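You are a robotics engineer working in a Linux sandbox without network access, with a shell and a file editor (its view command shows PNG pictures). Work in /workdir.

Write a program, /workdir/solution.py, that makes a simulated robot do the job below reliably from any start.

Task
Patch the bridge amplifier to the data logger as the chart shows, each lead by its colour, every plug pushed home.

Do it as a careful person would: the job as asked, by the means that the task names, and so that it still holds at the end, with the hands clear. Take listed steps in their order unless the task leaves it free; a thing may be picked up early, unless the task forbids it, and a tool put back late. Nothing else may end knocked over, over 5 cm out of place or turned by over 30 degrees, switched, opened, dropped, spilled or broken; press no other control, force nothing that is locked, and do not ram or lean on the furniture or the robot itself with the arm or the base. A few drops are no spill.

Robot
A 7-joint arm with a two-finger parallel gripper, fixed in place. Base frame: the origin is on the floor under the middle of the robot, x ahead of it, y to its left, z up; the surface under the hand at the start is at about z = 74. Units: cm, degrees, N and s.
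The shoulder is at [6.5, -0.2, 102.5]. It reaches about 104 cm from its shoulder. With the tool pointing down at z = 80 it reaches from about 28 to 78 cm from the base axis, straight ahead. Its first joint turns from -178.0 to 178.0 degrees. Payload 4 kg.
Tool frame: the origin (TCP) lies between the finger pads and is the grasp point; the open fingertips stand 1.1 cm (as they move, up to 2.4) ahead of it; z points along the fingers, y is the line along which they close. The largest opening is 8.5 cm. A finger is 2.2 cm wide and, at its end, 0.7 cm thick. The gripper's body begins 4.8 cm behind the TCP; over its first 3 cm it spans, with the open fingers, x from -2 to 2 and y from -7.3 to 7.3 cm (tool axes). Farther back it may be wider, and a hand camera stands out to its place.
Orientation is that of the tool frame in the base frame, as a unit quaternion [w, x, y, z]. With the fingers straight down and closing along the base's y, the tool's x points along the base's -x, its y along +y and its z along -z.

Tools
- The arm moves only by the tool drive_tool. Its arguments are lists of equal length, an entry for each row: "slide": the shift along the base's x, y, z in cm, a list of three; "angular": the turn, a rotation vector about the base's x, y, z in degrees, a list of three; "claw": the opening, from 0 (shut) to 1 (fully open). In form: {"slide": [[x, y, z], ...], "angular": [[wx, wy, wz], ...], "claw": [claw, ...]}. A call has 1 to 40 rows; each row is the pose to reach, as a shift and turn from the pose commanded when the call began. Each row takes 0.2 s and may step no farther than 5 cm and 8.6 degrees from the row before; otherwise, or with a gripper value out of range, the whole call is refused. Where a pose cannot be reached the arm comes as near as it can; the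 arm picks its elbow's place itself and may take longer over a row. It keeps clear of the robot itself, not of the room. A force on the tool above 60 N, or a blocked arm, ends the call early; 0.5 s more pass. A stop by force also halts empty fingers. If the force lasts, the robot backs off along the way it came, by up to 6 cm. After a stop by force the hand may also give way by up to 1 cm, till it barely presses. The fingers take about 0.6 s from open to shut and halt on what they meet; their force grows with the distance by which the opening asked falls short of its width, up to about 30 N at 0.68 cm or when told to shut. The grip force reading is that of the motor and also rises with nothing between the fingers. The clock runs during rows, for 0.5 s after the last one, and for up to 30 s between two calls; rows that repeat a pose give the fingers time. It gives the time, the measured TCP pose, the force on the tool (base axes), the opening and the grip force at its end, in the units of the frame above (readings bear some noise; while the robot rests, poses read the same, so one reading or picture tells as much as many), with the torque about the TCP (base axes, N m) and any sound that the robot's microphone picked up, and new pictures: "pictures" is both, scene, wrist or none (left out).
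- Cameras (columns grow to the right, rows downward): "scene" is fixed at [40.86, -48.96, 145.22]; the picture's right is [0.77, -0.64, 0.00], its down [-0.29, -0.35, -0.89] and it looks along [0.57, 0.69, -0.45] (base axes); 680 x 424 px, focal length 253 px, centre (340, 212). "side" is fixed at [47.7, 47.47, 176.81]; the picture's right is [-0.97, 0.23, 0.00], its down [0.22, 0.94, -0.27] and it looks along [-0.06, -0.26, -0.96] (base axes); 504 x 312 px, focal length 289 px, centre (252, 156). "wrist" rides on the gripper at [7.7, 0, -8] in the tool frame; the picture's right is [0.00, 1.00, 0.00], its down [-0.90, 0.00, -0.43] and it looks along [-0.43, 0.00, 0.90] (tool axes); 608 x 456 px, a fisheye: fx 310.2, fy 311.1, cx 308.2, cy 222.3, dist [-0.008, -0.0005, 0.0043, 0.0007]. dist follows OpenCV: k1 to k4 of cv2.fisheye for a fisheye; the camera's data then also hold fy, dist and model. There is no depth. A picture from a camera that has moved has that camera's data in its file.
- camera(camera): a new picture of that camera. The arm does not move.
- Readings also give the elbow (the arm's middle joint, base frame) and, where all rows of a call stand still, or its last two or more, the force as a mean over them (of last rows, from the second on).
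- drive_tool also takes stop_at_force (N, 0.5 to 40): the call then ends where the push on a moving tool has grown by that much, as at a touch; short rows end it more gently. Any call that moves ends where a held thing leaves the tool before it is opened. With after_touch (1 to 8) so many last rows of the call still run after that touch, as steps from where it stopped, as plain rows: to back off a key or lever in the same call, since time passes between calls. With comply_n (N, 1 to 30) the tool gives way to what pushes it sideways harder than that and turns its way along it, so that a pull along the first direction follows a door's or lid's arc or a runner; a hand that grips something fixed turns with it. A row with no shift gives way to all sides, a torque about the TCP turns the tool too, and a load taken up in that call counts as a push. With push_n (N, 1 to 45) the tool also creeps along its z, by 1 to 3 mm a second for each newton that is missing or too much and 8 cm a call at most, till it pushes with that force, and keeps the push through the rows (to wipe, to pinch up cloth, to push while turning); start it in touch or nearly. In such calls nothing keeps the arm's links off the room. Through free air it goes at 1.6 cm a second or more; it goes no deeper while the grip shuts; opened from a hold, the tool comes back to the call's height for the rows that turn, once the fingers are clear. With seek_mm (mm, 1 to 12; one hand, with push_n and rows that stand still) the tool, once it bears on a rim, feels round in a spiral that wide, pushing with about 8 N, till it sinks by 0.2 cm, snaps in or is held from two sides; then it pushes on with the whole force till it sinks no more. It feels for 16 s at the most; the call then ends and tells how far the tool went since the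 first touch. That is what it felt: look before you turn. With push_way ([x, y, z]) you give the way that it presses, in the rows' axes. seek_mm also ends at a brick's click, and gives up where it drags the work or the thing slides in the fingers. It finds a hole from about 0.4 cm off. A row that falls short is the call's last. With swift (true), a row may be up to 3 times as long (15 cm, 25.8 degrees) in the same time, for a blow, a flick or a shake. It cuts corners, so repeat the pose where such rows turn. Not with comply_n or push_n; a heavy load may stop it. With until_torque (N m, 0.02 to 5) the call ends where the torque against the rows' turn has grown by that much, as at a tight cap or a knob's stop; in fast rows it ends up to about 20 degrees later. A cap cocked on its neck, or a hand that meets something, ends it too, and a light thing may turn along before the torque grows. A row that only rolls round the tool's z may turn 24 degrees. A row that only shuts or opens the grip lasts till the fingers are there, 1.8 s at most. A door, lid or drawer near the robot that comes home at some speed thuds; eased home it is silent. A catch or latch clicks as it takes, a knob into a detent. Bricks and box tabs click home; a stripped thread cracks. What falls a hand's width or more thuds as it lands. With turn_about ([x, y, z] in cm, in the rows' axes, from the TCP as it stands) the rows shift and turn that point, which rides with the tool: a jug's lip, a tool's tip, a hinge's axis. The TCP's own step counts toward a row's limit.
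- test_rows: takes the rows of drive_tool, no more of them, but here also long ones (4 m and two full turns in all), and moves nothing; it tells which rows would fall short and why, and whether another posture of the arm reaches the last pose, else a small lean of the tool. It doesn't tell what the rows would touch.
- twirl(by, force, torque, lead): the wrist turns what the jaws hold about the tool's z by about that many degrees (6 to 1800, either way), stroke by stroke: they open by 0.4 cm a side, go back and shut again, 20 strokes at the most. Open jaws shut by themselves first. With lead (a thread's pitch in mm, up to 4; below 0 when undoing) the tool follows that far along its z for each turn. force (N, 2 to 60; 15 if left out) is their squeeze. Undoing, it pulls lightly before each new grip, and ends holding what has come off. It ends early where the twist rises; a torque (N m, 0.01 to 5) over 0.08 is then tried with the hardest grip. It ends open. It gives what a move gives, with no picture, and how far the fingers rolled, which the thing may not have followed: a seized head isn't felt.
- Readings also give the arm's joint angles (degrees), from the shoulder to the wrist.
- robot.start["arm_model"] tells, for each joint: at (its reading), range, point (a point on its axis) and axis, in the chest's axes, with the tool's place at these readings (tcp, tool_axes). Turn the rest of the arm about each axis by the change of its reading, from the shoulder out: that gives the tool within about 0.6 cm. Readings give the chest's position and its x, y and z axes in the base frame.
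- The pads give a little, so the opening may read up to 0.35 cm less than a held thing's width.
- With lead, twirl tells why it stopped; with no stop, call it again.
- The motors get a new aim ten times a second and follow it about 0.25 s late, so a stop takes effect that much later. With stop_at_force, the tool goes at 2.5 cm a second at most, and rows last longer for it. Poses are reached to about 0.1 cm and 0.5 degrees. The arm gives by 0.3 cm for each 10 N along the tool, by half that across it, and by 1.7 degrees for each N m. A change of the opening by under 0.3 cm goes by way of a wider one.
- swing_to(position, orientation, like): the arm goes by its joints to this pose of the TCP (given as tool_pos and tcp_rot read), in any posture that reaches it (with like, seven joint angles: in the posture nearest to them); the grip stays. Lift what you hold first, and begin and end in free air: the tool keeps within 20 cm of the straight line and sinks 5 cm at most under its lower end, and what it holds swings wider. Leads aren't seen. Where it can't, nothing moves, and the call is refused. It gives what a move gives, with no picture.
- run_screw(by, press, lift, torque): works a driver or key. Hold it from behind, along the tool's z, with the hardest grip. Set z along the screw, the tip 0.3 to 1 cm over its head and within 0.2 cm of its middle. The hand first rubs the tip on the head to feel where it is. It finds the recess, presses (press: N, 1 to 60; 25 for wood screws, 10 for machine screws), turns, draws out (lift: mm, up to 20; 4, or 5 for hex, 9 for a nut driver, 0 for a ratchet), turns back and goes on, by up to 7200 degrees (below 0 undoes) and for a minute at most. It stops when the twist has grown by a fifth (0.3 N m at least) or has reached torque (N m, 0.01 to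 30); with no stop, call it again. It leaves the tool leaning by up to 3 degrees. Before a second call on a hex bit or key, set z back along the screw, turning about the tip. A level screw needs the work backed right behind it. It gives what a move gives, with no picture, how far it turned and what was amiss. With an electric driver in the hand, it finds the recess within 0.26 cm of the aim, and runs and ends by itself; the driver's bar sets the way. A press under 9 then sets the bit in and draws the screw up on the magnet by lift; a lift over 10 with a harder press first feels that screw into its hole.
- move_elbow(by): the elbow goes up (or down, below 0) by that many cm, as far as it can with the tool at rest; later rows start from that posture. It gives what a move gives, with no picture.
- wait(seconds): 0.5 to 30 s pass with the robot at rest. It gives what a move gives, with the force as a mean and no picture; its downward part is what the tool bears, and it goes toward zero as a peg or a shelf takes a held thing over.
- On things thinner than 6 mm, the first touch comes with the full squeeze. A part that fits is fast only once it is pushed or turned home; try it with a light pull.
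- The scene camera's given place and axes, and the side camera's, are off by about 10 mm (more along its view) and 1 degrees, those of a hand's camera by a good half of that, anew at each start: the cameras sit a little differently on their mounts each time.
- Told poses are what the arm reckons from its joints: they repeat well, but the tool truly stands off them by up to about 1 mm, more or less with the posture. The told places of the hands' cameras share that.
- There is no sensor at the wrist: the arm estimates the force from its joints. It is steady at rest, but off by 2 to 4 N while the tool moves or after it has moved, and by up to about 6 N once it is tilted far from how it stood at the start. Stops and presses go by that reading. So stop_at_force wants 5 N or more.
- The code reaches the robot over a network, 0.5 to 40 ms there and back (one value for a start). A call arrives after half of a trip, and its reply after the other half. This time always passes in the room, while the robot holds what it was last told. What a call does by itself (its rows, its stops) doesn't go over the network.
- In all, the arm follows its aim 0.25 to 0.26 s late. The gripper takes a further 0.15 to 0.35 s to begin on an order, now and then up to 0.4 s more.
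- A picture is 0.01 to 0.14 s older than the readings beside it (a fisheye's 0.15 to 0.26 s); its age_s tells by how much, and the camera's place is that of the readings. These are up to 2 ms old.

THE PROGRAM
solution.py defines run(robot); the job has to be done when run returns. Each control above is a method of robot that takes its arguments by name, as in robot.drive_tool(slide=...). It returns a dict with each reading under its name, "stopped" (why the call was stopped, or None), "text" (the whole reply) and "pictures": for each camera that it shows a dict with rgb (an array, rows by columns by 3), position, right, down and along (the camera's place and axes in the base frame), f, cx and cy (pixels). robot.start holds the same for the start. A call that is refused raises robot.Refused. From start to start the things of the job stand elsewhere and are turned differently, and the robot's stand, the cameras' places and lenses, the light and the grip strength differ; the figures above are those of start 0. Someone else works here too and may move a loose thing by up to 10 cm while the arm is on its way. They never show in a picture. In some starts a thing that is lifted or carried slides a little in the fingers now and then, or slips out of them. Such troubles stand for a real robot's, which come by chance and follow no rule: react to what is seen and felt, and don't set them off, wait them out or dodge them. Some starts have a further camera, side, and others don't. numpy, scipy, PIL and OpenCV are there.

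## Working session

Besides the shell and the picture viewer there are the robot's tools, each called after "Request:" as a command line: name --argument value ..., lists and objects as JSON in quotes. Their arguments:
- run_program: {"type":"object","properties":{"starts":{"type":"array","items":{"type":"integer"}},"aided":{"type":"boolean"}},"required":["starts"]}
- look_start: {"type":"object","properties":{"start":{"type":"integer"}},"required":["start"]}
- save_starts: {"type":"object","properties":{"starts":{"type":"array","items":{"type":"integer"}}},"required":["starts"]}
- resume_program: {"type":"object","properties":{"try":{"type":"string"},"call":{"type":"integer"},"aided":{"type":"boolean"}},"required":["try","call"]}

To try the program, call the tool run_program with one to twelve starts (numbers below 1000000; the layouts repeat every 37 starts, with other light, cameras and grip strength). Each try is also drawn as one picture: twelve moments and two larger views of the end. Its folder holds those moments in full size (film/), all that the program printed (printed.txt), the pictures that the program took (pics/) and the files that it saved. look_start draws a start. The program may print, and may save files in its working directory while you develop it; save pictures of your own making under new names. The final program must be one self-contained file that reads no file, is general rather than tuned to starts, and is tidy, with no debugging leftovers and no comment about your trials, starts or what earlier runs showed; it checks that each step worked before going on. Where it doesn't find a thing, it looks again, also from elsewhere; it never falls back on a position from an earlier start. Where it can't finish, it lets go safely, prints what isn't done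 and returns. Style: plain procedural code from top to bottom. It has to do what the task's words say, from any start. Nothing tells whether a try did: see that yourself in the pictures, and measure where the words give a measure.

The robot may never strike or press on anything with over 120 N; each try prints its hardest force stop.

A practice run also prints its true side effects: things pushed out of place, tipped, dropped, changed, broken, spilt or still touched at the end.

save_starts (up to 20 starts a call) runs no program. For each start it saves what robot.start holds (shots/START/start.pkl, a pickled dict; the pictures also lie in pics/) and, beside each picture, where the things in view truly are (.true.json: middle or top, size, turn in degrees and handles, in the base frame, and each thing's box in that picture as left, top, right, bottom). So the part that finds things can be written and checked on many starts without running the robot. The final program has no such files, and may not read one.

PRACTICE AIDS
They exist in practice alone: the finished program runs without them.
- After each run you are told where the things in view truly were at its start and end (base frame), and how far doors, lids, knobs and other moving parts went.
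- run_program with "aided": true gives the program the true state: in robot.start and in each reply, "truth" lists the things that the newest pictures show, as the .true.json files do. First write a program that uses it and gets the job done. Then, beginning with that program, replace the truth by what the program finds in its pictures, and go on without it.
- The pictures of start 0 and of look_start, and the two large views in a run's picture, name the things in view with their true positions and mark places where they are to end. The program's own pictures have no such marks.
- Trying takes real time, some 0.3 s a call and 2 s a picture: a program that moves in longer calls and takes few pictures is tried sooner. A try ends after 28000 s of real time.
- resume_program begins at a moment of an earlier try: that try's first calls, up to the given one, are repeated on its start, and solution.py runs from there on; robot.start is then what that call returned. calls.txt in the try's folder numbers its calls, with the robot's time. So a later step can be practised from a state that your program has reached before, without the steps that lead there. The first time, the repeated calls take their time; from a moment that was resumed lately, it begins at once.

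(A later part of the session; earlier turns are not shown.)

```bash
cd /workdir && ls && wc -l src/*.py && cat build.sh && cat src/a_base.py
```

```text
ba0.pkl
ba0.py
ba1.pkl
ba1.py
build.sh
dl.py
ev.py
find1.py
geo.py
ih.pkl
ih.py
ih2.py
mk_ih.py
mont.py
old
ov.py
pics
runs
sh.py
shots
solution.py
src
start0
sv.py
t1.py
t10.py
t11.py
t12.py
t13.py
t14.py
t15.py
t16.py
t17.py
t18.py
t19.py
t2.py
t20.py
t21.py
t3.py
t4.py
t5.py
t6.py
t7.py
t8.py
t9.py
up.py
v
xl.py
  199 src/a_base.py
   99 src/b_panel.py
  189 src/c_plug.py
   89 src/d_room.py
   30 src/dev.py
  193 src/e_hand.py
  116 src/f_job.py
  915 total
#!/bin/sh
cd /workdir
if [ "$1" = final ]; then cat src/[a-w]_*.py | grep -v '#dev$' > solution.py; else cat src/[a-w]_*.py src/dev.py > solution.py; fi
python -m pyflakes solution.py 2>/dev/null; python -c "import ast;ast.parse(open('solution.py').read())"; wc -l solution.py
"""Patch the bridge amplifier to the data logger as the chart shows.

Lengths are in cm and angles in degrees. "Bench" coordinates have their origin on the bench top
under the amplifier's middle socket: x into the panels, y to the left, z up.
"""
import cv2
import numpy as np
from scipy.optimize import least_squares, linear_sum_assignment
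from scipy.spatial.transform import Rotation

# The two panels: socket pitch, and each row's set-back and height over the bench.
BENCH_Z = 74.0
PITCH = 4.59
ROWS = {"amplifier": (0.0, 3.4), "logger": (5.51, 10.21)}
SOCKETS = {(row, k): np.array([back, (3 - k) * PITCH, up])
           for row, (back, up) in ROWS.items() for k in range(7)}

X, Y, Z = np.eye(3)

# The arm: its shoulder (base frame), the wrist's distance behind the TCP, and the fingertips' ahead of it.
SHOULDER, WRIST, FINGERTIP = np.array([6.0, 0.0, 102.5]), 31.0, 2.4
FULL_OPENING = 8.5

# What the program has learnt of this start, and what the arm was last told.
state = {}


# ---------------------------------------------------------------- geometry

def heading(yaw, rise=0.0):
    yaw, rise = np.radians(yaw), np.radians(rise)
    return np.array([np.cos(yaw) * np.cos(rise), np.sin(yaw) * np.cos(rise), np.sin(rise)])


def wrap(angle):
    return (angle + 180.0) % 360.0 - 180.0


def hand(yaw, lean=0.0, roll=0.0):
    """Fingers down and leaning towards `yaw`, the camera behind them."""
    return (Rotation.from_euler("ZYX", [yaw, -lean, roll], degrees=True)
            * Rotation.from_euler("y", 180, degrees=True))


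def lifted(place, height):
    return np.array([place[0], place[1], height])


def apart(a, b):
    return np.hypot(a[0] - b[0], a[1] - b[1])


def bench_axes(bench):
    return Rotation.from_euler("z", bench[3], degrees=True)


def mounted(picture, mount, bench):
    """The wrist picture's camera in bench coordinates, corrected for its mounting error."""
    u, _, v = np.linalg.svd(np.array([picture[k] for k in ("right", "down", "along")], float))
    axes = u @ v
    place = np.asarray(picture["position"]) + mount[:3] @ axes
    axes = Rotation.from_rotvec(mount[3:], degrees=True).as_matrix() @ axes
    turn = bench_axes(bench).as_matrix()
    return dict(picture, place=(place - bench[:3]) @ turn, axes=axes @ turn)


def camera_of(reply):
    return mounted(reply["pictures"]["wrist"], state["mount"], state["bench"])


def project(cam, points):
    c = (points - cam["place"]) @ cam["axes"].T
    r = np.hypot(c[..., 0], c[..., 1]) + 1e-9
    t = np.arctan2(r, c[..., 2])
    scale = t * np.polyval([*cam["dist"][::-1], 1.0], t * t) / r
    return np.stack([cam["cx"] + cam["f"] * scale * c[..., 0],
                     cam["cy"] + cam["fy"] * scale * c[..., 1]], -1)


def sample(cam, image, points, outside=np.nan):
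    """The image's values at a two-dimensional array of points in space."""
    uv = project(cam, points).astype(np.float32)
    return cv2.remap(image, uv[..., 0], uv[..., 1], cv2.INTER_LINEAR, borderValue=(outside,) * 4)


def sheet(origin, across, columns, down, rows):
    return origin + columns[None, :, None] * across + rows[:, None, None] * down


def grey(cam):
    return cam["rgb"].astype(np.float32).mean(2)


# ---------------------------------------------------------------- motion

def tool_pose(reply):
    """The tool's place and its yaw, lean and roll; the yaw is counted on from the last one told."""
    back, told = bench_axes(state["bench"]).inv(), state["angles"][0]
    turn = back * Rotation.from_quat(np.roll(reply["tcp_rot"], -1)) * hand(0).inv()
    yaw, dip, roll = turn.as_euler("ZYX", degrees=True)
    return back.apply(reply["tool_pos"] - state["bench"][:3]), np.array([told + wrap(yaw - told), -dip, roll])


def set_bench(bench):
    """Change the bench frame while the arm rests."""
    state.update(bench=np.array(bench, float), angles=np.zeros(3))
    state["place"], state["angles"] = tool_pose(state["reply"])


def lean_for(*poses):
    """The least lean at which the arm reaches all of these (place, yaw), or else comes nearest."""
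    shoulder = bench_axes(state["bench"]).inv().apply(SHOULDER - state["bench"][:3])

    def strain(lean):
        spans = [np.linalg.norm(place - WRIST * hand(yaw, lean).apply(Z) - shoulder) for place, yaw in poses]
        return max(0, 29 - min(spans), max(spans) - 69) + 0.01 * abs(lean)

    return min(range(-12, 25, 2), key=strain)


def leg(place=None, angles=None, opening=None, step=4.0, stay=0):
    """A straight piece of a move: where to, cm a row, and rows of rest at its end."""
    return place, angles, opening, step, stay


def drive(robot, *legs, pictures="none", **options):
    """Run the legs in as few calls as they fit in; a stop ends the move."""
    place, angles, opening = state["place"], state["angles"], state["opening"]
    rows = []
    for to, to_angles, to_opening, step, stay in legs:
        shift = np.zeros(3) if to is None else to - place
        spin = np.zeros(3) if to_angles is None else to_angles - angles
        opening = opening if to_opening is None else to_opening
        count = int(np.ceil(max(np.linalg.norm(shift) / step, np.linalg.norm(spin) / 7.0, 1.0)))
        for share in [*np.arange(1, count + 1) / count, *[1.0] * stay]:
            rows.append((place + share * shift, angles + share * spin, opening))
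        place, angles, _ = rows[-1]
    out = bench_axes(state["bench"])
    while True:
        count = 0
        while count < min(40, len(rows)) and np.linalg.norm(rows[count][1] - state["angles"]) < 150:
            count += 1
        part, rows = rows[:count], rows[count:]
        undo = hand(*state["angles"]).inv()
        reply = robot.drive_tool(
            slide=[out.apply(p - state["place"]).tolist() for p, _, _ in part],
            angular=[out.apply((hand(*a) * undo).as_rotvec(degrees=True)).tolist() for _, a, _ in part],
            claw=[float(o / FULL_OPENING) for _, _, o in part], pictures="none" if rows else pictures, **options)
        state["place"], state["angles"], state["opening"] = part[-1]
        state["reply"] = reply
        state["popped"] |= "pop" in str(reply.get("heard"))
        if "out of reach" in reply["text"]:
            reply["stopped"] = reply["stopped"] or "out of reach"
        if reply["stopped"]:
            state["place"], state["angles"] = tool_pose(reply)
        if reply["stopped"] or not rows:
            return reply


def settle(robot, *legs, **options):
    """Move, let the arm come to rest in free air, and count on from where it truly is."""
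    reply = drive(robot, *legs, leg(stay=2), **options)
    state["place"], state["angles"] = tool_pose(reply)
    return reply


def look(robot, *legs):
    """Move and take a wrist picture at rest."""
    reply = settle(robot, *legs, pictures="wrist")
    if "wrist" not in reply["pictures"] or reply["stopped"]:
        reply = settle(robot, pictures="wrist")
    return camera_of(reply)


def swing(robot, joints, halvings=3):
    """Go to these joint angles, in shorter swings where a long one is refused."""
    model = robot.start["arm_model"]
    place, turn = np.array(model["tcp"]), Rotation.from_matrix(np.transpose(model["tool_axes"]))
    for j in reversed(range(7)):
        about = Rotation.from_rotvec(np.multiply(model["axis"][j], joints[j] - model["at"][j]), degrees=True)
        place, turn = model["point"][j] + about.apply(place - model["point"][j]), about * turn
    chest = Rotation.from_matrix(np.transpose(robot.start["chest axes"]))
    try:
        state["reply"] = robot.swing_to(
            position=(robot.start["chest position"] + chest.apply(place)).tolist(),
            orientation=np.roll((chest * turn).as_quat(), 1).tolist(), like=[float(q) for q in joints])
        state["place"], state["angles"] = tool_pose(state["reply"])
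    except robot.Refused:
        if halvings:
            swing(robot, (np.array(state["reply"]["joint angles"]) + joints) / 2, halvings - 1)
            swing(robot, joints, halvings - 1)


def face(robot, bearing):
    """Look out along that bearing with the wrist turned over, which puts its last joint in mid-range."""
    joints = state["reply"]["joint angles"]
    if joints[5] > 0:
        swing(robot, np.array([bearing - 40, 4, -50, 125, -70, -8, (joints[6] - 45) / 2]))
    swing(robot, np.array([bearing - 83, 32, -118, 110, -137, -68, -45]))
```

```bash
cd /workdir && cat src/b_panel.py src/c_plug.py
```

```text
# ---------------------------------------------------------------- the panels

def search_panels(picture):
    """Rough bench frame from the regular pattern of sockets and labels, and its score (up to 1)."""
    cam = mounted(picture, np.zeros(6), np.array([0, 0, BENCH_Z, 0]))
    light = np.log(cv2.GaussianBlur(grey(cam), (0, 0), 1.3) + 8)
    cell, margin = 0.5, 44
    xs, ys = np.arange(-40, 115, cell), np.arange(-115, 115, cell)
    bands = [(back, sign, sample(cam, light, sheet((up + above) * Z, Y, ys, X, xs)))
             for (back, up), sign in zip(ROWS.values(), (-1, 1)) for above in (0.0, 2.2)]
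    best = (0.0, None)
    for yaw in range(-120, 121, 3):
        ahead, left = heading(yaw)[:2] / cell, heading(yaw + 90)[:2] / cell
        total = 0
        for back, sign, band in bands:
            beside = [cv2.warpAffine(band, np.float32([[1, 0, d[1]], [0, 1, d[0]]]), band.shape[::-1],
                                     borderValue=np.nan) for d in (left * PITCH / 2, -left * PITCH / 2)]
            mark = np.minimum(sign * (band - beside[0]), sign * (band - beside[1]))
            mark = np.nan_to_num(np.clip(mark / 0.15, -0.7, 1))
            for k in range(-3, 4):
                i, j = np.round(back * ahead + k * PITCH * left).astype(int)
                total = total + mark[margin + i:len(xs) - margin + i, margin + j:len(ys) - margin + j] / 28
        i, j = np.unravel_index(total.argmax(), total.shape)
        if total[i, j] > best[0]:
            best = (total[i, j], np.array([xs[i + margin], ys[j + margin], BENCH_Z, yaw]))
    return best


def measure_socket(cam, socket, reach):
    """The pixel of an empty socket's middle, if it shows within `reach` of where it should."""
    cell, half = 0.05, 22
    radius = np.hypot(*np.mgrid[-half:half + 1, -half:half + 1]) * cell
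    ring, panel = (0.3, 0.5) if socket[0] == "amplifier" else (0.4, 0.1)
    pattern = np.where(radius < 0.3, 0.05, np.where(radius < 0.95, ring, panel))
    pattern = cv2.GaussianBlur(pattern.astype(np.float32), (0, 0), 1.2)
    span = np.arange(-half - int(reach / cell), half + int(reach / cell) + 1) * cell
    patch = sample(cam, grey(cam), sheet(SOCKETS[socket], Y, span, Z, span), 0.0)
    fit = cv2.matchTemplate(patch, pattern, cv2.TM_CCOEFF_NORMED)
    i, j = np.unravel_index(fit.argmax(), fit.shape)
    if fit[i, j] < 0.75 or min(i, j) == 0 or max(i, j) == len(fit) - 1:
        return None
    dy, dz = [0.5 * (a - c) / (a - 2 * b + c) for a, b, c in (fit[i, j - 1:j + 2], fit[i - 1:i + 2, j])]
    return project(cam, SOCKETS[socket] + (span[j + half] + dy * cell) * Y + (span[i + half] + dz * cell) * Z)


def fit_panels(pictures, reach):
    """Fit the bench frame and the camera's mounting to the sockets seen; their number and error."""
    seen = []
    for picture in pictures:
        cam = mounted(picture, state["mount"], state["bench"])
        found = [(SOCKETS[s], measure_socket(cam, s, reach)) for s in SOCKETS]
        found = [pair for pair in found if pair[1] is not None]
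        if found:
            seen.append((picture, *map(np.array, zip(*found))))
    count = sum(len(points) for _, points, _ in seen)
    if count < 6:
        return count, np.inf

    def misfit(v):
        errors = [(project(mounted(picture, v[:6], v[6:]), points) - pixels).ravel()
                  for picture, points, pixels in seen]
        return np.concatenate([*errors, 0.5 * v[:6], [v[8] - BENCH_Z]])

    fit = least_squares(misfit, np.r_[state["mount"], state["bench"]], loss="soft_l1", f_scale=0.5)
    state["mount"] = fit.x[:6]
    set_bench(fit.x[6:])
    return count, np.median(np.abs(fit.fun))


def find_panels(robot):
    """Find the instruments and calibrate the wrist camera on them; the picture that shows the chart."""
    score, guess = search_panels(robot.start["pictures"]["wrist"])
    bearings = [np.degrees(np.arctan2(guess[1], guess[0] - 6))] if score > 0.6 else []
    for bearing in bearings + [25, -30, 75, -75]:
        set_bench(np.zeros(4))
        state["mount"] = np.zeros(6)
        face(robot, bearing)
        score, guess = search_panels(look(robot, leg(opening=3.0)))
        if score < 0.6:
            continue
        set_bench(guess)
        pictures = [look(robot, leg([-7, 0, 27], [0, 42, 0]))]
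        score, guess = search_panels(pictures[0])
        if score < 0.6:
            continue
        set_bench(guess)
        if fit_panels(pictures, 1.8)[0] < 8 or fit_panels(pictures, 0.8)[0] < 13:
            continue
        for place, angles in (([-4, 6, 18], [-40, 15, 0]), ([-4, 0, 20], [0, 20, 20]),
                              ([-4, -6, 18], [40, 15, 0]), ([-4, 0, 14], [0, 5, 0])):
            pictures.append(look(robot, leg(place, angles)))
            fit_panels(pictures, 1.2)
        count, error = fit_panels(pictures, 0.4)
        print(f"panels: {count} sightings of sockets, error {error:.2f} px")
        if count >= 40 and error < 0.5:
            return mounted(pictures[0], state["mount"], state["bench"])
    return None


# ---------------------------------------------------------------- seeing plugs

# Hue and its tolerance for each coloured lead.
HUES = {"red": (-4, 20), "orange": (22, 10), "yellow": (46, 13), "green": (140, 55), "blue": (215, 40)}
COLOURS = [*HUES, "white", "black"]

# A plug's pose is [x, y, z, yaw, rise] of its barrel's middle. From there to its side, its end and its pin's tip:
RADIUS, HALF, TIP = 0.7, 1.15, 2.65
# How far the barrel's middle stands from the panel when the plug is home.
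HOME = 2.7
CELL = 0.2


def ramp(values, low, high):
    return np.clip((values - low) / (high - low), 0, 1)


def lightness(cam):
    """The logarithm of each pixel's brightness over that of the bench around it."""
    if "light" not in cam:
        level = cv2.GaussianBlur(grey(cam), (0, 0), 0.8)
        small = cv2.resize(level.astype(np.uint8), None, fx=0.25, fy=0.25)
        usual = np.median(small[:len(small) // 2])
        small[small < 0.55 * usual] = usual
        cam["light"] = np.log((level + 8) / (cv2.resize(cv2.medianBlur(small, 27), level.shape[::-1]) + np.float32(8)))
    return cam["light"]


def disc(cam, size):
    """A round brush that is about `size` cm wide on the bench."""
    return cv2.getStructuringElement(cv2.MORPH_ELLIPSE, (int(size / 2 * cam["f"] / cam["place"][2]) * 2 + 1,) * 2)


def likeness(cam, colour):
    """How much each pixel looks like that lead, from 0 to 1."""
    if colour in cam:
        return cam[colour]
    rgb, light = cv2.GaussianBlur(cam["rgb"].astype(np.float32), (0, 0), 0.8) / state["white"], lightness(cam)
    if colour == "black":
        rgb, light = (cv2.morphologyEx(image, cv2.MORPH_OPEN, disc(cam, 0.9)) for image in (rgb, light))
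    a, b = rgb @ np.float32([1, -0.5, -0.5]), rgb @ np.float32([0, 0.866, -0.866])
    saturation = np.hypot(a, b) / (rgb.mean(2) + 12)
    if colour == "white":
        ridge = light - cv2.GaussianBlur(light.clip(-0.4), (0, 0), 0.7 * cam["f"] / cam["place"][2])
        like = np.minimum(ramp(ridge, -0.02, 0.07), ramp(light, -0.02, 0.2)) * ramp(saturation, 0.4, 0.25)
    elif colour == "black":
        like = ramp(light, -0.35, -0.8) * ramp(saturation, 0.5, 0.3)
    else:
        middle, width = HUES[colour]
        off = np.abs(wrap(np.degrees(np.arctan2(b, a)) - middle))
        like = ramp(saturation - 0.12 * (colour == "blue"), 0.15, 0.5) * ramp(off, width + 4, width - 2)
    cam[colour] = like.astype(np.float32)
    return cam[colour]


def strands(cam, colour):
    """Like `likeness`, but without the shadows and bright patches that pass for black and white."""
    if colour in HUES:
        return likeness(cam, colour)
    if (colour, "strands") not in cam:
        light = lightness(cam)
        if colour == "white":
            like = np.minimum(ramp(cv2.morphologyEx(light, cv2.MORPH_TOPHAT, disc(cam, 1.8)), 0.1, 0.25), likeness(cam, colour))
        else:
            like = np.minimum(ramp(cv2.morphologyEx(light, cv2.MORPH_BLACKHAT, disc(cam, 1.8)), 0.3, 0.55), ramp(light, -0.45, -0.75))
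        coloured = cv2.dilate(np.max([likeness(cam, other) for other in HUES], 0), disc(cam, 0.5))
        cam[colour, "strands"] = like * ramp(coloured, 0.6, 0.3)
    return cam[colour, "strands"]


def silhouette(colour, along, across, slant):
    """How far a plug's colour covers these spots beside its axis, and how much each spot counts."""
    across = np.abs(across)
    bulge = np.sqrt(np.clip(RADIUS ** 2 - across ** 2, 0, None))
    barrel = np.minimum(RADIUS - across, np.minimum(HALF + slant * bulge - along, HALF + abs(slant) * bulge + along))
    tail = np.minimum(np.interp(along, [-2.2, -2.1, -HALF], [0.21, 0.28, 0.42]) - across, -along)
    depth = np.maximum(barrel, tail)
    weight = np.interp(depth, [-0.5, -0.3, 0.3, 0.5], [0, 1, 1, 0.5]) * (along > -4)
    if colour == "white":
        nose = along > HALF + slant * bulge - 0.1
        depth = np.where(nose, np.minimum(0.22 - across, TIP - along), depth)
        weight = np.where(nose, (along > HALF + 0.6 + abs(slant) * bulge) * ramp(depth, -0.5, -0.3), weight)
    return ramp(depth, -0.12, 0.12), weight


def misfit(cams, colour, pose):
    """Seen minus expected colour round a plug at this pose, scaled so that seeing nothing gives 1."""
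    along, across = np.arange(-3.95, 3.2, 0.1), np.arange(-1.15, 1.2, 0.1)
    axis, errors = heading(*pose[3:]), []
    for cam in cams:
        view = pose[:3] - cam["place"]
        side = np.cross(axis, view)
        cover, weight = silhouette(colour, along[:, None], across, axis @ view / np.linalg.norm(side))
        seen = sample(cam, likeness(cam, colour), sheet(pose[:3], side / np.linalg.norm(side), across, axis, along), 0.0)
        errors.append(weight * (seen - cover) / np.linalg.norm(weight * cover))
    return np.ravel(errors) / np.sqrt(len(cams))


def fit_plug(cams, colour, pose, free):
    """Adjust the `free` parts of a pose to the pictures; the pose and its score (up to 1)."""
    pose = np.array(pose, float)
    steps = np.diag([0.06, 0.06, 0.06, 2.0, 2.0])[free]
    for _ in range(8):
        slopes = np.array([misfit(cams, colour, pose + d) - misfit(cams, colour, pose - d) for d in steps]) / 2
        change = np.linalg.solve(slopes @ slopes.T + 1e-4 * np.eye(len(free)), -slopes @ misfit(cams, colour, pose))
        pose += change.clip(-4, 4) @ steps
        if np.abs(change).max() < 0.1:
            break
    nose = sheet(pose[:3] + 0.2 * Z, heading(pose[3] + 90), np.arange(-0.4, 0.5, 0.1), heading(*pose[3:]), np.arange(1.4, 2.5, 0.1))
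    glint = max(np.percentile(sample(cam, lightness(cam), nose, -1.0), 90) for cam in cams)
    return pose, 1 - np.sum(misfit(cams, colour, pose) ** 2) - (0.2 * ramp(glint, 0.25, 0.0) if colour == "black" else 0)


def hidden(cam, points, level=RADIUS):
    """Which points are out of the picture, behind the fingers, or seen against the instruments."""
    uv = project(cam, points)
    out = (np.hypot(uv[..., 0] - cam["cx"], uv[..., 1] - cam["cy"]) > 0.85 * cam["f"]) | (uv[..., 1] < 6)
    fingers = uv[..., 1] - cam["cy"] > 0.13 * cam["f"] + 0.3 * np.clip(np.abs(uv[..., 0] - cam["cx"]) - 80, 0, None)
    behind = on_level(cam, points, level)
    return out | fingers | ((behind[..., 0] > (-0.8 if level < 3 else 4.5)) & (np.abs(behind[..., 1]) < 17.8))


def on_level(cam, points, level):
    """Where the lines of sight through these points are at that height."""
    rays = points - cam["place"]
    return cam["place"] + rays * (level - cam["place"][2]) / rays[..., 2:]


def seat(socket):
    """The pose of a plug that is home in this socket."""
    return np.r_[SOCKETS[socket] - HOME * X, 0.0, 0.0]


def plan_view(level):
    """A grid of points over the bench at that height."""
    return sheet(level * Z, X, np.arange(-36, 16, CELL), Y, np.arange(-46, 46, CELL))


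def spot_plugs(cam, colour, level):
    """The loose plugs of that colour in a picture, taken to lie at that height, as (score, pose)."""
    points = plan_view(level)
    like = sample(cam, likeness(cam, colour), points, 0.0)
    y, x = np.mgrid[-21:22, -21:22] * CELL
    fits = []
    for yaw in range(0, 360, 15):
        c, s, _ = heading(yaw)
        cover, weight = silhouette(colour, c * x + s * y, c * y - s * x, 0.0)
        fits.append(cv2.filter2D(like, -1, weight ** 2 * (2 * cover - 1) / np.sum((weight * cover) ** 2)))
    best, yaws = np.max(fits, 0) * ~hidden(cam, points, level), 15 * np.argmax(fits, 0)
    found = []
    while len(found) < 5 and best.max() > 0.4:
        i, j = np.unravel_index(best.argmax(), best.shape)
        found.append((best[i, j], np.r_[points[i, j], yaws[i, j], 0]))
        cv2.circle(best, (int(j), int(i)), 7, 0, -1)
    return found


def place_plug(cams, cam, colour, pose):
    """Fit a plug that `cam` shows to all the pictures, lying flat unless it is clearly raised; pose and score."""
    pose = max((fit_plug([cam], colour, pose + [0, 0, 0, turn, 0], [0, 1, 3]) for turn in (0, 180)), key=lambda fit: fit[1])[0]
    cams = [other for other in cams if other is cam or not hidden(other, pose[None, None, :3], pose[2])]
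    if len(cams) == 1:
        return fit_plug(cams, colour, pose, [0, 1, 3])
    poses = [np.r_[on_level(cam, pose[:3], level), pose[3:]] for level in np.arange(RADIUS, 12, 0.5)]
    flat = fit_plug(cams, colour, poses[0], [0, 1, 3])
    free = fit_plug(cams, colour, min(poses, key=lambda p: np.sum(misfit(cams, colour, p) ** 2)), [0, 1, 2, 3, 4])
    state["raw"] = (free[0][[2, 4]].round(2), round(flat[1], 2), round(free[1], 2))  #dev
    return free if free[0][2] > RADIUS + 0.2 and free[1] > flat[1] + 0.02 else flat


def loose_plugs(cams, colour, level=RADIUS):
    """The plugs of that colour that are in no socket, the surest first."""
    seated = [seat(socket) for socket, held in state["filled"].items() if held == colour]
    hints = [(score, pose, cam) for cam in cams for score, pose in spot_plugs(cam, colour, level)]
    found = []
    for hint, pose, cam in sorted(hints, key=lambda hint: -hint[0]):
        if sum(score > hint for _, score in found) + len(seated) >= 2:
            break
        known = seated + [other for other, _ in found]
        if any(apart(pose, on_level(cam, other[:3], level)) < 1.2 for other in known):
            continue
        pose, score = place_plug(cams, cam, colour, pose)
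        pose[3] = wrap(pose[3])
        if score > 0.55 and all(np.linalg.norm((pose - other)[:3]) > 1.2 for other in known):
            found.append((pose, score))
            print("    seen", colour, round(score, 2), pose.round(2), *state["raw"])  #dev
    return [pose for pose, _ in sorted(found, key=lambda fit: -fit[1])][:2 - len(seated)]
```

```bash
cd /workdir && cat src/d_room.py src/e_hand.py
```

```text
# ---------------------------------------------------------------- room for the hand

# The hand's outline at these heights over the fingertips: its reach beyond the opening, and fore and aft.
HAND_HEIGHTS = [0.0, 1.0, 3.6, 4.3, 7.0, 9.5, 11.0]
HAND_WIDTHS = [0.7, 1.2, 1.5, 3.3, 4.6, 5.4, 5.4]
HAND_DEPTHS = [1.1, 1.1, 1.1, 2.0, 2.0, 2.2, 3.9]


def colour_maps(cams, colours):
    """For each colour, where on the bench the nearest picture shows that lead."""
    points = plan_view(0.3)
    ranges = np.array([np.linalg.norm(points - cam["place"], axis=2) + 1e3 * hidden(cam, points) for cam in cams])
    shown = (ranges.min(0) < 1e3) & (np.abs(points[..., 1]) < 31.5)
    return {colour: shown * np.choose(ranges.argmin(0), [sample(cam, strands(cam, colour), points, 0.0) for cam in cams])
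            for colour in colours}


def covering(maps, colour):
    """How clearly another lead lies across this one, from 0 to 1: a gap in it that the other's colour fills."""
    own = maps[colour]
    others = np.max([0 * own] + [like for other, like in maps.items() if other != colour], 0)
    bridged = 0 * own
    for yaw in range(0, 180, 10):
        for near in (0.6, 1.1):
            probe = np.zeros((25, 25), np.uint8)
            for reach in (-near - 1.0, -near - 0.5, -near, near, near + 0.5, near + 1.0):
                probe[tuple(12 + np.round(heading(yaw)[:2] * reach / CELL).astype(int))] = 1
            bridged = np.maximum(bridged, cv2.erode(own, probe, borderValue=0))
    return ramp(np.minimum(bridged - own, others).max(), 0.25, 0.55)


def clear_spot(cams, colour, twins, wish):
    """A place near `wish`, in front of the patched leads, where a plug can lie clear of all cables."""
    points = plan_view(0.3)
    clutter = np.max(list(colour_maps(cams, set(COLOURS) - {colour}).values()), 0) > 0.5
    for twin in twins:
        offset = points - twin[:3]
        along = offset @ heading(twin[3])
        clutter |= (np.abs(offset @ heading(twin[3] + 90)) < RADIUS) & (along > -9) & (along < TIP)
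    room = cv2.distanceTransform(np.uint8(~clutter), cv2.DIST_L2, 5) * CELL
    room = cv2.erode(room, np.ones((1, int(5 / CELL)), np.uint8))
    cost = np.linalg.norm((points - lifted(wish, 0.3)) * [1.5, 1, 1], axis=2) - 7 * np.minimum(room, 2.4)
    cost += 100 * ((points[..., 0] < -21) | (points[..., 0] > APRON[0] - 2) | (np.abs(points[..., 1]) > 29))
    for socket, held in state["filled"].items():
        if held == colour:
            cost += 100 * (np.linalg.norm(points - seat(socket)[:3], axis=2) > SPAN)
    return points.reshape(-1, 3)[cost.argmin()]


def cables_near(cams, pose):
    """Points round a plug that other plugs and cables fill, one for each 0.25 cm cube."""
    span = np.arange(-8, 8, 0.25)
    flat = sheet(lifted(pose, 0), heading(pose[3]), span, heading(pose[3] + 90), span).reshape(-1, 3)
    points = flat + np.arange(0.2, 13, 0.25)[:, None, None] * Z
    blind = np.array([hidden(cam, points) for cam in cams])
    seen = np.array([[sample(cam, strands(cam, c), points, 0.0) for cam in cams] for c in COLOURS]) * ~blind > 0.5
    low = (seen.sum(1) >= 2).any(0) & (seen.any(0) | blind).all(0) & (points[..., 2] < 1.9)
    tops = np.array([max([0] + [SOCKETS[s][2] + 3 for s, held in state["filled"].items() if held == c]) for c in COLOURS])
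    high = ((seen.sum(1) >= 2) & (seen | blind).all(1) & (points[..., 2] < tops[:, None, None])).any(0)
    along, across, up = np.moveaxis((points - pose[:3]) @ np.transpose([heading(pose[3]), heading(pose[3] + 90), Z]), 2, 0)
    width = np.interp(along, [-6.5, -2.6, -1.9], [0.9, 0.6, 0.95])
    itself = (np.abs(across) < width) & (along > -6.5) & (along < TIP + 0.5) & (up < 2.2)
    return points[(low | high) & ~itself]


def in_the_way(cables, place, angles, opening):
    """How much cable (cubic cm) the hand meets on its way down; what it only brushes aside counts less."""
    back, across, ahead = hand(*angles).inv().apply(cables - place).T
    height = FINGERTIP - ahead
    inside = (height > -0.3) & (np.abs(back) < np.interp(height, HAND_HEIGHTS, HAND_DEPTHS) + 0.1)
    beyond = np.abs(across) - opening / 2
    trodden = inside & (beyond < 0.8) & (np.abs(back) < 1.3)
    brushed = inside & (beyond < np.interp(height, HAND_HEIGHTS, HAND_WIDTHS))
    return (trodden.sum() + 0.15 * brushed.sum()) * 0.25 ** 3


def collides(place, angles, opening):
    """Whether the hand or its camera, coming down to this pose, meets an instrument or a seated plug."""
    points = [[side * depth, across * (opening / 2 + width), FINGERTIP - height]
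              for height, width, depth in zip(HAND_HEIGHTS, HAND_WIDTHS, HAND_DEPTHS)
              for side in (-1, 0, 1) for across in np.linspace(-1, 1, 13)]
    points += [[back, across, -6.0] for back in (4, 6, 8, 10) for across in (-2, -1, 0, 1, 2)]
    x, y, z = (place + hand(*angles).apply(points)).T
    boxes = [(back, 30, 0, 17, up + 3.4) for back, up in ROWS.values()]
    boxes += [(at[0] - HOME - 2.0, at[0], at[1], RADIUS, at[2] + RADIUS) for at in map(SOCKETS.get, state["filled"])]
    return any(np.any((x > front - 0.25) & (x < rear) & (np.abs(y - middle) < half + 0.25) & (z < top + 0.25))
               for front, rear, middle, half, top in boxes)


# ---------------------------------------------------------------- handling plugs

# Heights of the TCP: over a gripped plug's axis, to carry a plug over the patched leads, and to look.
GRIP_HEIGHT, CARRY, HIGH = 1.9, 16.5, 19.0
# Patched leads stand in loops over the apron: x beyond the first figure, y within the second.
APRON = (-13.0, 18.0)
# The farthest that the two plugs of a lead are taken apart.
SPAN = 25.0

# Ways to take a plug: where along it the fingers come down and how far open, where they slide to and shut,
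# and what that costs. The last ones take the cable behind it, which serves to drag it clear.
GRIPS = [(-0.2, 2.8, -0.2, 0.0), (-0.2, 2.1, -0.2, 0.03), (0.4, 2.1, 0.4, 0.08), (-0.8, 2.1, -0.8, 0.1),
         (-1.6, 2.1, -0.2, 0.15), (1.5, 2.1, -0.2, 0.15), (-2.8, 1.2, -0.2, 0.25), (2.8, 1.0, -0.2, 0.25),
         (-4.0, 1.5, -0.2, 0.35), (4.2, 0.0, -0.2, 0.35), (-3.4, 2.1, -3.4, 2.5), (-4.8, 2.8, -4.8, 3.0)]


def rise(robot):
    """Draw the hand straight up out of the cables."""
    if state["place"][2] < HIGH - 1:
        drive(robot, leg(state["place"] + 2 * Z, step=1.0), leg(lifted(state["place"], max(HIGH, state["place"][2] + 2)), step=2.5))


def view(robot, x, y, height):
    """A picture with the camera about over (x, y)."""
    rise(robot)
    place = np.array([x + 7.7, y, height])
    lean = lean_for((place, 0))
    return look(robot, leg(place + 8 * np.sin(np.radians(lean)) * X, [0, lean, 0], 2.8))


def survey(robot):
    """Two pictures of the whole mat."""
    side = 1 if state["place"][1] > 0 else -1
    return [view(robot, -17, y, 26) for y in (14 * side, -14 * side)]


def locate(robot, colour, pose):
    """Look at a plug from three sides; the pictures and its pose, which is None if it has gone."""
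    x, side = min(pose[0] - 2, -9), 1 if state["place"][1] > pose[1] else -1
    cams = [view(robot, x + dx, pose[1] + dy, HIGH) for dx, dy in ((0, 9 * side), (-7, 0), (0, -9 * side))]
    near = [p for p in loose_plugs(cams, colour, pose[2]) if apart(p, pose) < 4]
    return cams, min(near, key=lambda p: apart(p, pose), default=None)


def choose_grip(cams, pose, goal):
    """The way to take a plug that meets the fewest cables, avoiding ways that failed on it before."""
    cables = cables_near(cams, pose)
    failed = [way for p, way in state["failed"] if np.linalg.norm(p[:3] - pose[:3]) < 1.5]
    middle = state["angles"][0] - state["reply"]["joint angles"][6]
    choices = []
    for skew, skew_cost in ((0, 0), (-12, 0.1), (12, 0.1), (-24, 0.3), (24, 0.3), (180, 2.0)):
        yaw = middle + wrap(pose[3] + skew - middle)
        lean = lean_for((pose[:3] + GRIP_HEIGHT * Z, yaw), (lifted(goal, CARRY), 0))
        angles = np.array([yaw, lean, 0])
        for first, opening, last, cost in GRIPS:
            entry, place = (pose[:3] + along * heading(pose[3]) - GRIP_HEIGHT * hand(*angles).apply(Z) for along in (first, last))
            wide = max(opening, 2.1)
            if abs(yaw - middle) > 155 or collides(entry, angles, wide) or collides(place, angles, wide):
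                continue
            cost += skew_cost + in_the_way(cables, entry, angles, opening) + 0.25 * in_the_way(cables, place, angles, wide)
            cost += sum(0.8 * (abs(first - f) < 1.1) + 0.3 * (skew == s) for f, s in failed)
            choices.append(dict(cost=cost, way=(first, skew), entry=entry, place=place, angles=angles, opening=opening,
                                behind=-last, fit=abs(last) < 1 and skew != 180 and abs(pose[4]) < 8))
    print("    grips", len(cables), [(c["way"], c["opening"], round(c["cost"], 2)) for c in sorted(choices, key=lambda c: c["cost"])[:3]])  #dev
    return min(choices, key=lambda choice: choice["cost"], default=None)


def holding():
    return state["reply"]["grip_width"] > 0.15


def let_go(robot):
    drive(robot, leg(opening=2.1, stay=2))
    rise(robot)


def take(robot, grip):
    """Come down, slide to the plug and shut; whether something is held."""
    entry, place = grip["entry"], grip["place"]
    if settle(robot, leg(lifted(entry, max(CARRY, entry[2] + 5)), grip["angles"], grip["opening"]))["stopped"]:
        return False
    if not drive(robot, leg(entry + 2.5 * Z, grip["angles"], step=1.5))["stopped"]:
        drive(robot, leg(entry, step=0.6, stay=1), stop_at_force=10)
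    if state["place"][2] > entry[2] + 0.3:
        return False
    if apart(entry, place) > 0.1:
        drive(robot, leg(opening=2.1, stay=2), leg(place, step=0.6, stay=1))
    drive(robot, leg(opening=0.0, stay=3))
    if not holding():
        drive(robot, leg(opening=2.1, stay=2))
    return state["opening"] == 0


def held_axis(grip):
    """The middle of the held plug and its direction, if it sits in the fingers as it was taken."""
    turn = hand(*state["angles"])
    axis = (turn * hand(0, grip["angles"][1]).inv()).apply(X)
    return state["place"] + GRIP_HEIGHT * turn.apply(Z) + grip["behind"] * axis, axis


def held_well(cam, colour, grip):
    """Whether the fingers hold just this lead's barrel, with its cable towards the camera."""
    middle, axis = held_axis(grip)
    strip = sheet(middle, np.cross(Z, axis), np.arange(-0.3, 0.31, 0.1), axis, np.arange(-3.0, 0.6, 0.1))
    cover = np.mean(sample(cam, likeness(cam, colour), strip, 0.0).max(1) > 0.4)
    print("    held", round(cover, 2), state["reply"]["grip_width"])  #dev
    return grip["fit"] and cover > 0.85 and abs(state["reply"]["grip_width"] - 2 * RADIUS) < 0.08


def carry(robot, colour, to, yaw=0.0):
    """Take the held plug up, round the front of the patched leads and over `to`; whether it is still held."""
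    start, lean, front = state["place"], state["angles"][1], APRON[0] - 3
    height, y = CARRY, start[1]
    for socket, held in state["filled"].items():
        if held == colour:
            anchor = seat(socket)
            height = min(CARRY, anchor[2] + GRIP_HEIGHT + np.sqrt(max(SPAN ** 2 - apart(anchor, start) ** 2, 4)))
            y = np.clip(y, anchor[1] - 15, anchor[1] + 15)
    stops = [(lifted(start, max(height, start[2] + 1)), state["angles"]), ([front, y, CARRY], state["angles"]),
             ([front, to[1], CARRY], [yaw, lean, 0]), (lifted(to, CARRY), [yaw, lean, 0])]
    for attempt in range(2):
        if not drive(robot, *[leg(place, angles, step=2.0) for place, angles in stops])["stopped"] or not holding():
            break
        stops = [(lifted(state["place"], CARRY), state["angles"]), stops[-1]]
    return holding() and apart(state["place"], to) < 1


def lay_down(robot, colour, grip, spot):
    """Put the held plug down at a spot on the mat, pointing at the instruments as far as the grip allows."""
    yaw = state["angles"][0] if grip["way"][1] == 180 else 0.0
    if grip["way"][1] == 180:
        yaw = 90 * np.sign(yaw)
    spot = lifted(spot - grip["behind"] * X, RADIUS + GRIP_HEIGHT)
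    if state["filled"] or state["place"][2] > 5:
        carry(robot, colour, spot, yaw)
    else:
        drive(robot, leg(state["place"] + 2.5 * Z, step=1.0), leg(spot + 2.5 * Z, [yaw, state["angles"][1], 0], step=1.5))
    if holding() and apart(state["place"], spot) < 1:
        drive(robot, leg(spot + 2.5 * Z, step=2.0))
        drive(robot, leg(spot + 0.1 * Z, step=0.6), stop_at_force=8)
    let_go(robot)


def plug_in(robot, colour, grip, socket):
    """Carry the held plug to its socket and push it home; whether it snapped in."""
    angles = np.array([0, grip["angles"][1], 0])
    touch = SOCKETS[socket] - (TIP + grip["behind"]) * X - GRIP_HEIGHT * hand(*angles).apply(Z)
    ready = touch - 1.2 * X
    above = state["filled"].get(("logger", socket[1])) if socket[0] == "amplifier" else None
    aside = 2.3 * Y * np.sign(state["chart"][above][0][1] - socket[1]) if above else 0 * Y
    if not carry(robot, colour, ready + aside):
        return False
    cam = look(robot, leg(ready + aside + 2 * Z, angles, step=1.5), leg(ready + 2 * Z, step=1.0), leg(ready, step=1.0))
    if not held_well(cam, colour, grip) or np.linalg.norm(state["place"] - ready) > 0.5:
        return False
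    for left, up in ((0, 0.05), (0, 0.3), (0, -0.2), (0, 0.55), (0, -0.45), (0.3, 0.05), (-0.3, 0.05)):
        aim = touch + left * Y + up * Z
        settle(robot, leg(aim - 0.6 * X, angles, step=1.0))
        reply = drive(robot, leg(aim - 0.3 * X), leg(aim + 2.0 * X, step=0.3), stop_at_force=17)
        print("    push", socket, left, up, "depth %.2f" % (state["place"] - touch)[0], reply.get("heard"))  #dev
        if "snap" in str(reply.get("heard")):
            return True
        settle(robot, leg(aim - 0.8 * X, step=0.7))
        if not holding():
            break
    return False


def move_plug(robot, colour, pose, cams, twins, socket=None, wish=None):
    """Put a loose plug into a socket, or lay it near `wish`; one that can't go in is laid where it is easier to take."""
    close, seen = locate(robot, colour, pose)
    if seen is None:
        return False
    spot = clear_spot(cams, colour, twins, [APRON[0] - 4, seen[1]] if wish is None else wish)
    grip = choose_grip(close, seen, SOCKETS[socket] - 3 * X if socket else spot)
    if grip is None:
        return False
    state["failed"].append((seen, grip["way"]))
    if not take(robot, grip):
        rise(robot)
        return False
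    if socket and held_well(look(robot, leg(state["place"] + 1.5 * Z, step=0.7)), colour, grip):
        if plug_in(robot, colour, grip, socket):
            state["filled"][socket] = colour
            let_go(robot)
            return True
    if holding():
        lay_down(robot, colour, grip, spot)
    else:
        let_go(robot)
    return socket is None
```

```bash
cd /workdir && cat src/f_job.py src/dev.py
```

```text
# ---------------------------------------------------------------- the job

def balance_white(cams):
    """Take the grey mat as the pictures' white."""
    mat = sheet(0 * Z, X, np.arange(-20, -3, 0.5), Y, np.arange(-25, 25, 0.5))
    white = np.nanmedian([sample(cam, cam["rgb"].astype(np.float32), mat) for cam in cams], (0, 1, 2))
    state["white"] = np.float32(white / white.mean())


def empty_sockets(colour):
    return [socket for socket in state["chart"][colour] if socket not in state["filled"]]


def inspect(robot):
    """Look at the panels from several sides and strike off the sockets that have lost their plugs."""
    state["popped"] = False
    rise(robot)
    cams = [look(robot, leg([-6, y, 20], [0, 20, 0], FULL_OPENING)) for y in (-12, -4, 4, 12)]
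    for socket, colour in list(state["filled"].items()):
        fits = [fit_plug([cam], colour, seat(socket), [0]) for cam in cams]
        pose, score = max(fits, key=lambda fit: fit[1])
        empty = sum(measure_socket(cam, socket, 0.3) is not None for cam in cams)
        print("    socket", socket, colour, empty, [(round(s, 2), round(p[0] - seat(socket)[0], 2)) for p, s in fits])  #dev
        if empty:
            del state["filled"][socket]


def search(robot, colour):
    """Look for a lead's loose plugs from further places and at further heights."""
    for y in (0, 24, -24):
        cams = [view(robot, x, y + dy, 23) for x, dy in ((-12, 7), (-24, 0), (-12, -7))]
        for level in (RADIUS, 4.0, 7.5):
            found = loose_plugs(cams, colour, level)
            if found:
                return found
    return []


def clear_apron(robot):
    """Draw back the plugs over which the patched leads would come to stand."""
    tries = dict.fromkeys(COLOURS, 0)
    while True:
        cams = survey(robot)
        maps = colour_maps(cams, COLOURS)
        plugs = {colour: loose_plugs(cams, colour) for colour in COLOURS}
        inside = [(covering(maps, colour) - 0.01 * pose[0], colour, pose) for colour in COLOURS for pose in plugs[colour]
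                  if pose[0] > APRON[0] and abs(pose[1]) < APRON[1] and tries[colour] < 3]
        if not inside:
            return
        _, colour, pose = min(inside, key=lambda entry: entry[0])
        tries[colour] += 1
        print("clear", colour, pose.round(1))  #dev
        move_plug(robot, colour, pose, cams, [p for p in plugs[colour] if p is not pose])


def next_lead(cams, setbacks):
    """A lead that is half done; else one that lies on top and won't hang in front of an empty socket."""
    todo = [colour for colour in COLOURS if empty_sockets(colour)]
    maps = colour_maps(cams, todo)

    def cost(colour):
        column = state["chart"][colour][1][1]
        overhang = ("amplifier", column) not in state["filled"]
        return (setbacks[colour] + 4 * len(empty_sockets(colour)) + 2 * covering(maps, colour)
                + overhang * (0.6 + 0.02 * column if column in (0, 6) else 1.0))

    print("    order", {c: round(cost(c), 1) for c in todo})  #dev
    return min(todo, key=cost)


def patch(robot):
    """Plug in lead after lead, the amplifier's end first, until a look at the panels finds all in place."""
    setbacks, spread = dict.fromkeys(COLOURS, 0), set()
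    for _ in range(45):
        if state["popped"] or len(state["filled"]) == len(SOCKETS):
            inspect(robot)
        if len(state["filled"]) == len(SOCKETS):
            return
        cams = survey(robot)
        colour = next_lead(cams, setbacks)
        socket = empty_sockets(colour)[0]
        at = SOCKETS[socket]
        plugs = sorted(loose_plugs(cams, colour) or search(robot, colour), key=lambda pose: abs(pose[1] - at[1]))
        print("job", colour, socket, [p.round(1) for p in plugs])  #dev
        if not plugs:
            setbacks[colour] += 3
            state["popped"] = True
        elif len(plugs) == 2 and colour not in spread and abs(plugs[1][1] - at[1]) < 12 and abs(plugs[1][1]) < APRON[1]:
            spread.add(colour)
            move_plug(robot, colour, plugs[1], cams, plugs[:1], wish=[APRON[0] - 4, at[1] + 16 * np.sign(plugs[1][1] - plugs[0][1])])
        else:
            if setbacks[colour] % 3 == 2:
                plugs.reverse()
            if not move_plug(robot, colour, plugs[0], cams, plugs[1:], socket):
                setbacks[colour] += 1


def run(robot):
    state.update(reply=robot.start, mount=np.zeros(6), opening=FULL_OPENING, filled={}, failed=[], popped=False)
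    state["raw"] = ()  #dev
    set_bench(np.zeros(4))
    if find_panels(robot) is None:
        print("not done: the amplifier and the logger were not found")
        return
    look(robot, leg([-2, 0, 38], [0, 40, 0], FULL_OPENING))
    look(robot, leg([-2, 8, 34], [0, 45, 0], FULL_OPENING))
    state["chart"] = {c: (("amplifier", a), ("logger", b)) for c, (a, b) in {"red": (0, 2), "green": (1, 0), "blue": (2, 4), "yellow": (3, 1), "white": (4, 6), "orange": (5, 3), "black": (6, 5)}.items()}
    balance_white(survey(robot))
    clear_apron(robot)
    patch(robot)
    rise(robot)
    look(robot, leg([-12, 0, 24], [0, 25, 0], FULL_OPENING))
    missing = [f"{colour} in {row} socket {k + 1}" for colour in COLOURS for row, k in empty_sockets(colour)]
    print("not done: " + ", ".join(missing) if missing else "all seven leads are patched")


import pickle as _pk, time as _tm
import builtins as _bi
np.set_printoptions(suppress=True, legacy='1.25', linewidth=200)
def print(*a, **k):
    if str(a[0]).startswith(('not done', 'all seven')): _bi.print(*a)
    with open('debug.txt', 'a') as o: _bi.print(*a, file=o)
def _short(r):
    p, t = tool_pose(r); F = bench_axes(state['bench']).inv().apply(r.get('mean force', r['wrist_force']))
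    e = t * [1, -1, 1]
    extra = [s[:60] for s in r['text'].split('\n') if s.split(':')[0] not in ('time_s','tool_pos','tcp_rot','wrist_force','wrist_torque','grip_width','finger_force','joint angles','elbow','chest position','chest axes','mean force',"joints allow a turn about the tool's z of")]
    return 't %.1f pos %.2f %.2f %.2f ang %.1f %.1f %.1f F %.1f %.1f %.1f w %.2f g %.0f q %s %s' % (r['time_s'], *p, e[0], -e[1], e[2], *F, r['grip_width'], r['finger_force'], ' '.join('%.0f' % q for q in r['joint angles']), extra or '')
class _Spy:
    def __init__(s, robot): s.r = robot; s.start = robot.start; s.Refused = robot.Refused; s.n = 0
    def __getattr__(s, name):
        f = getattr(s.r, name)
        def g(**kw):
            t = _tm.time(); r = f(**kw); s.n += 1
            if 'tool_pos' in r:
                print('  #%d %s %s%.1fs' % (s.n, name[:5], 'P ' if r.get('pictures') else '', _tm.time() - t), _short(r), flush=True)
                d = {k: v for k, v in r.items()}
                d['n'] = s.n; d['state'] = {k: v for k, v in state.items() if k not in ('reply', 'raw')}; d['state']['filled'] = dict(state['filled']); d['kw'] = kw
                with open('log.pkl', 'ab') as o: _pk.dump(d, o)
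            return r
        return g
_run = run
def run(robot):
    try: _run(_Spy(robot))
    finally: _pk.dump({k: v for k, v in state.items() if k != 'reply'}, open('state.pkl', 'wb'))
```

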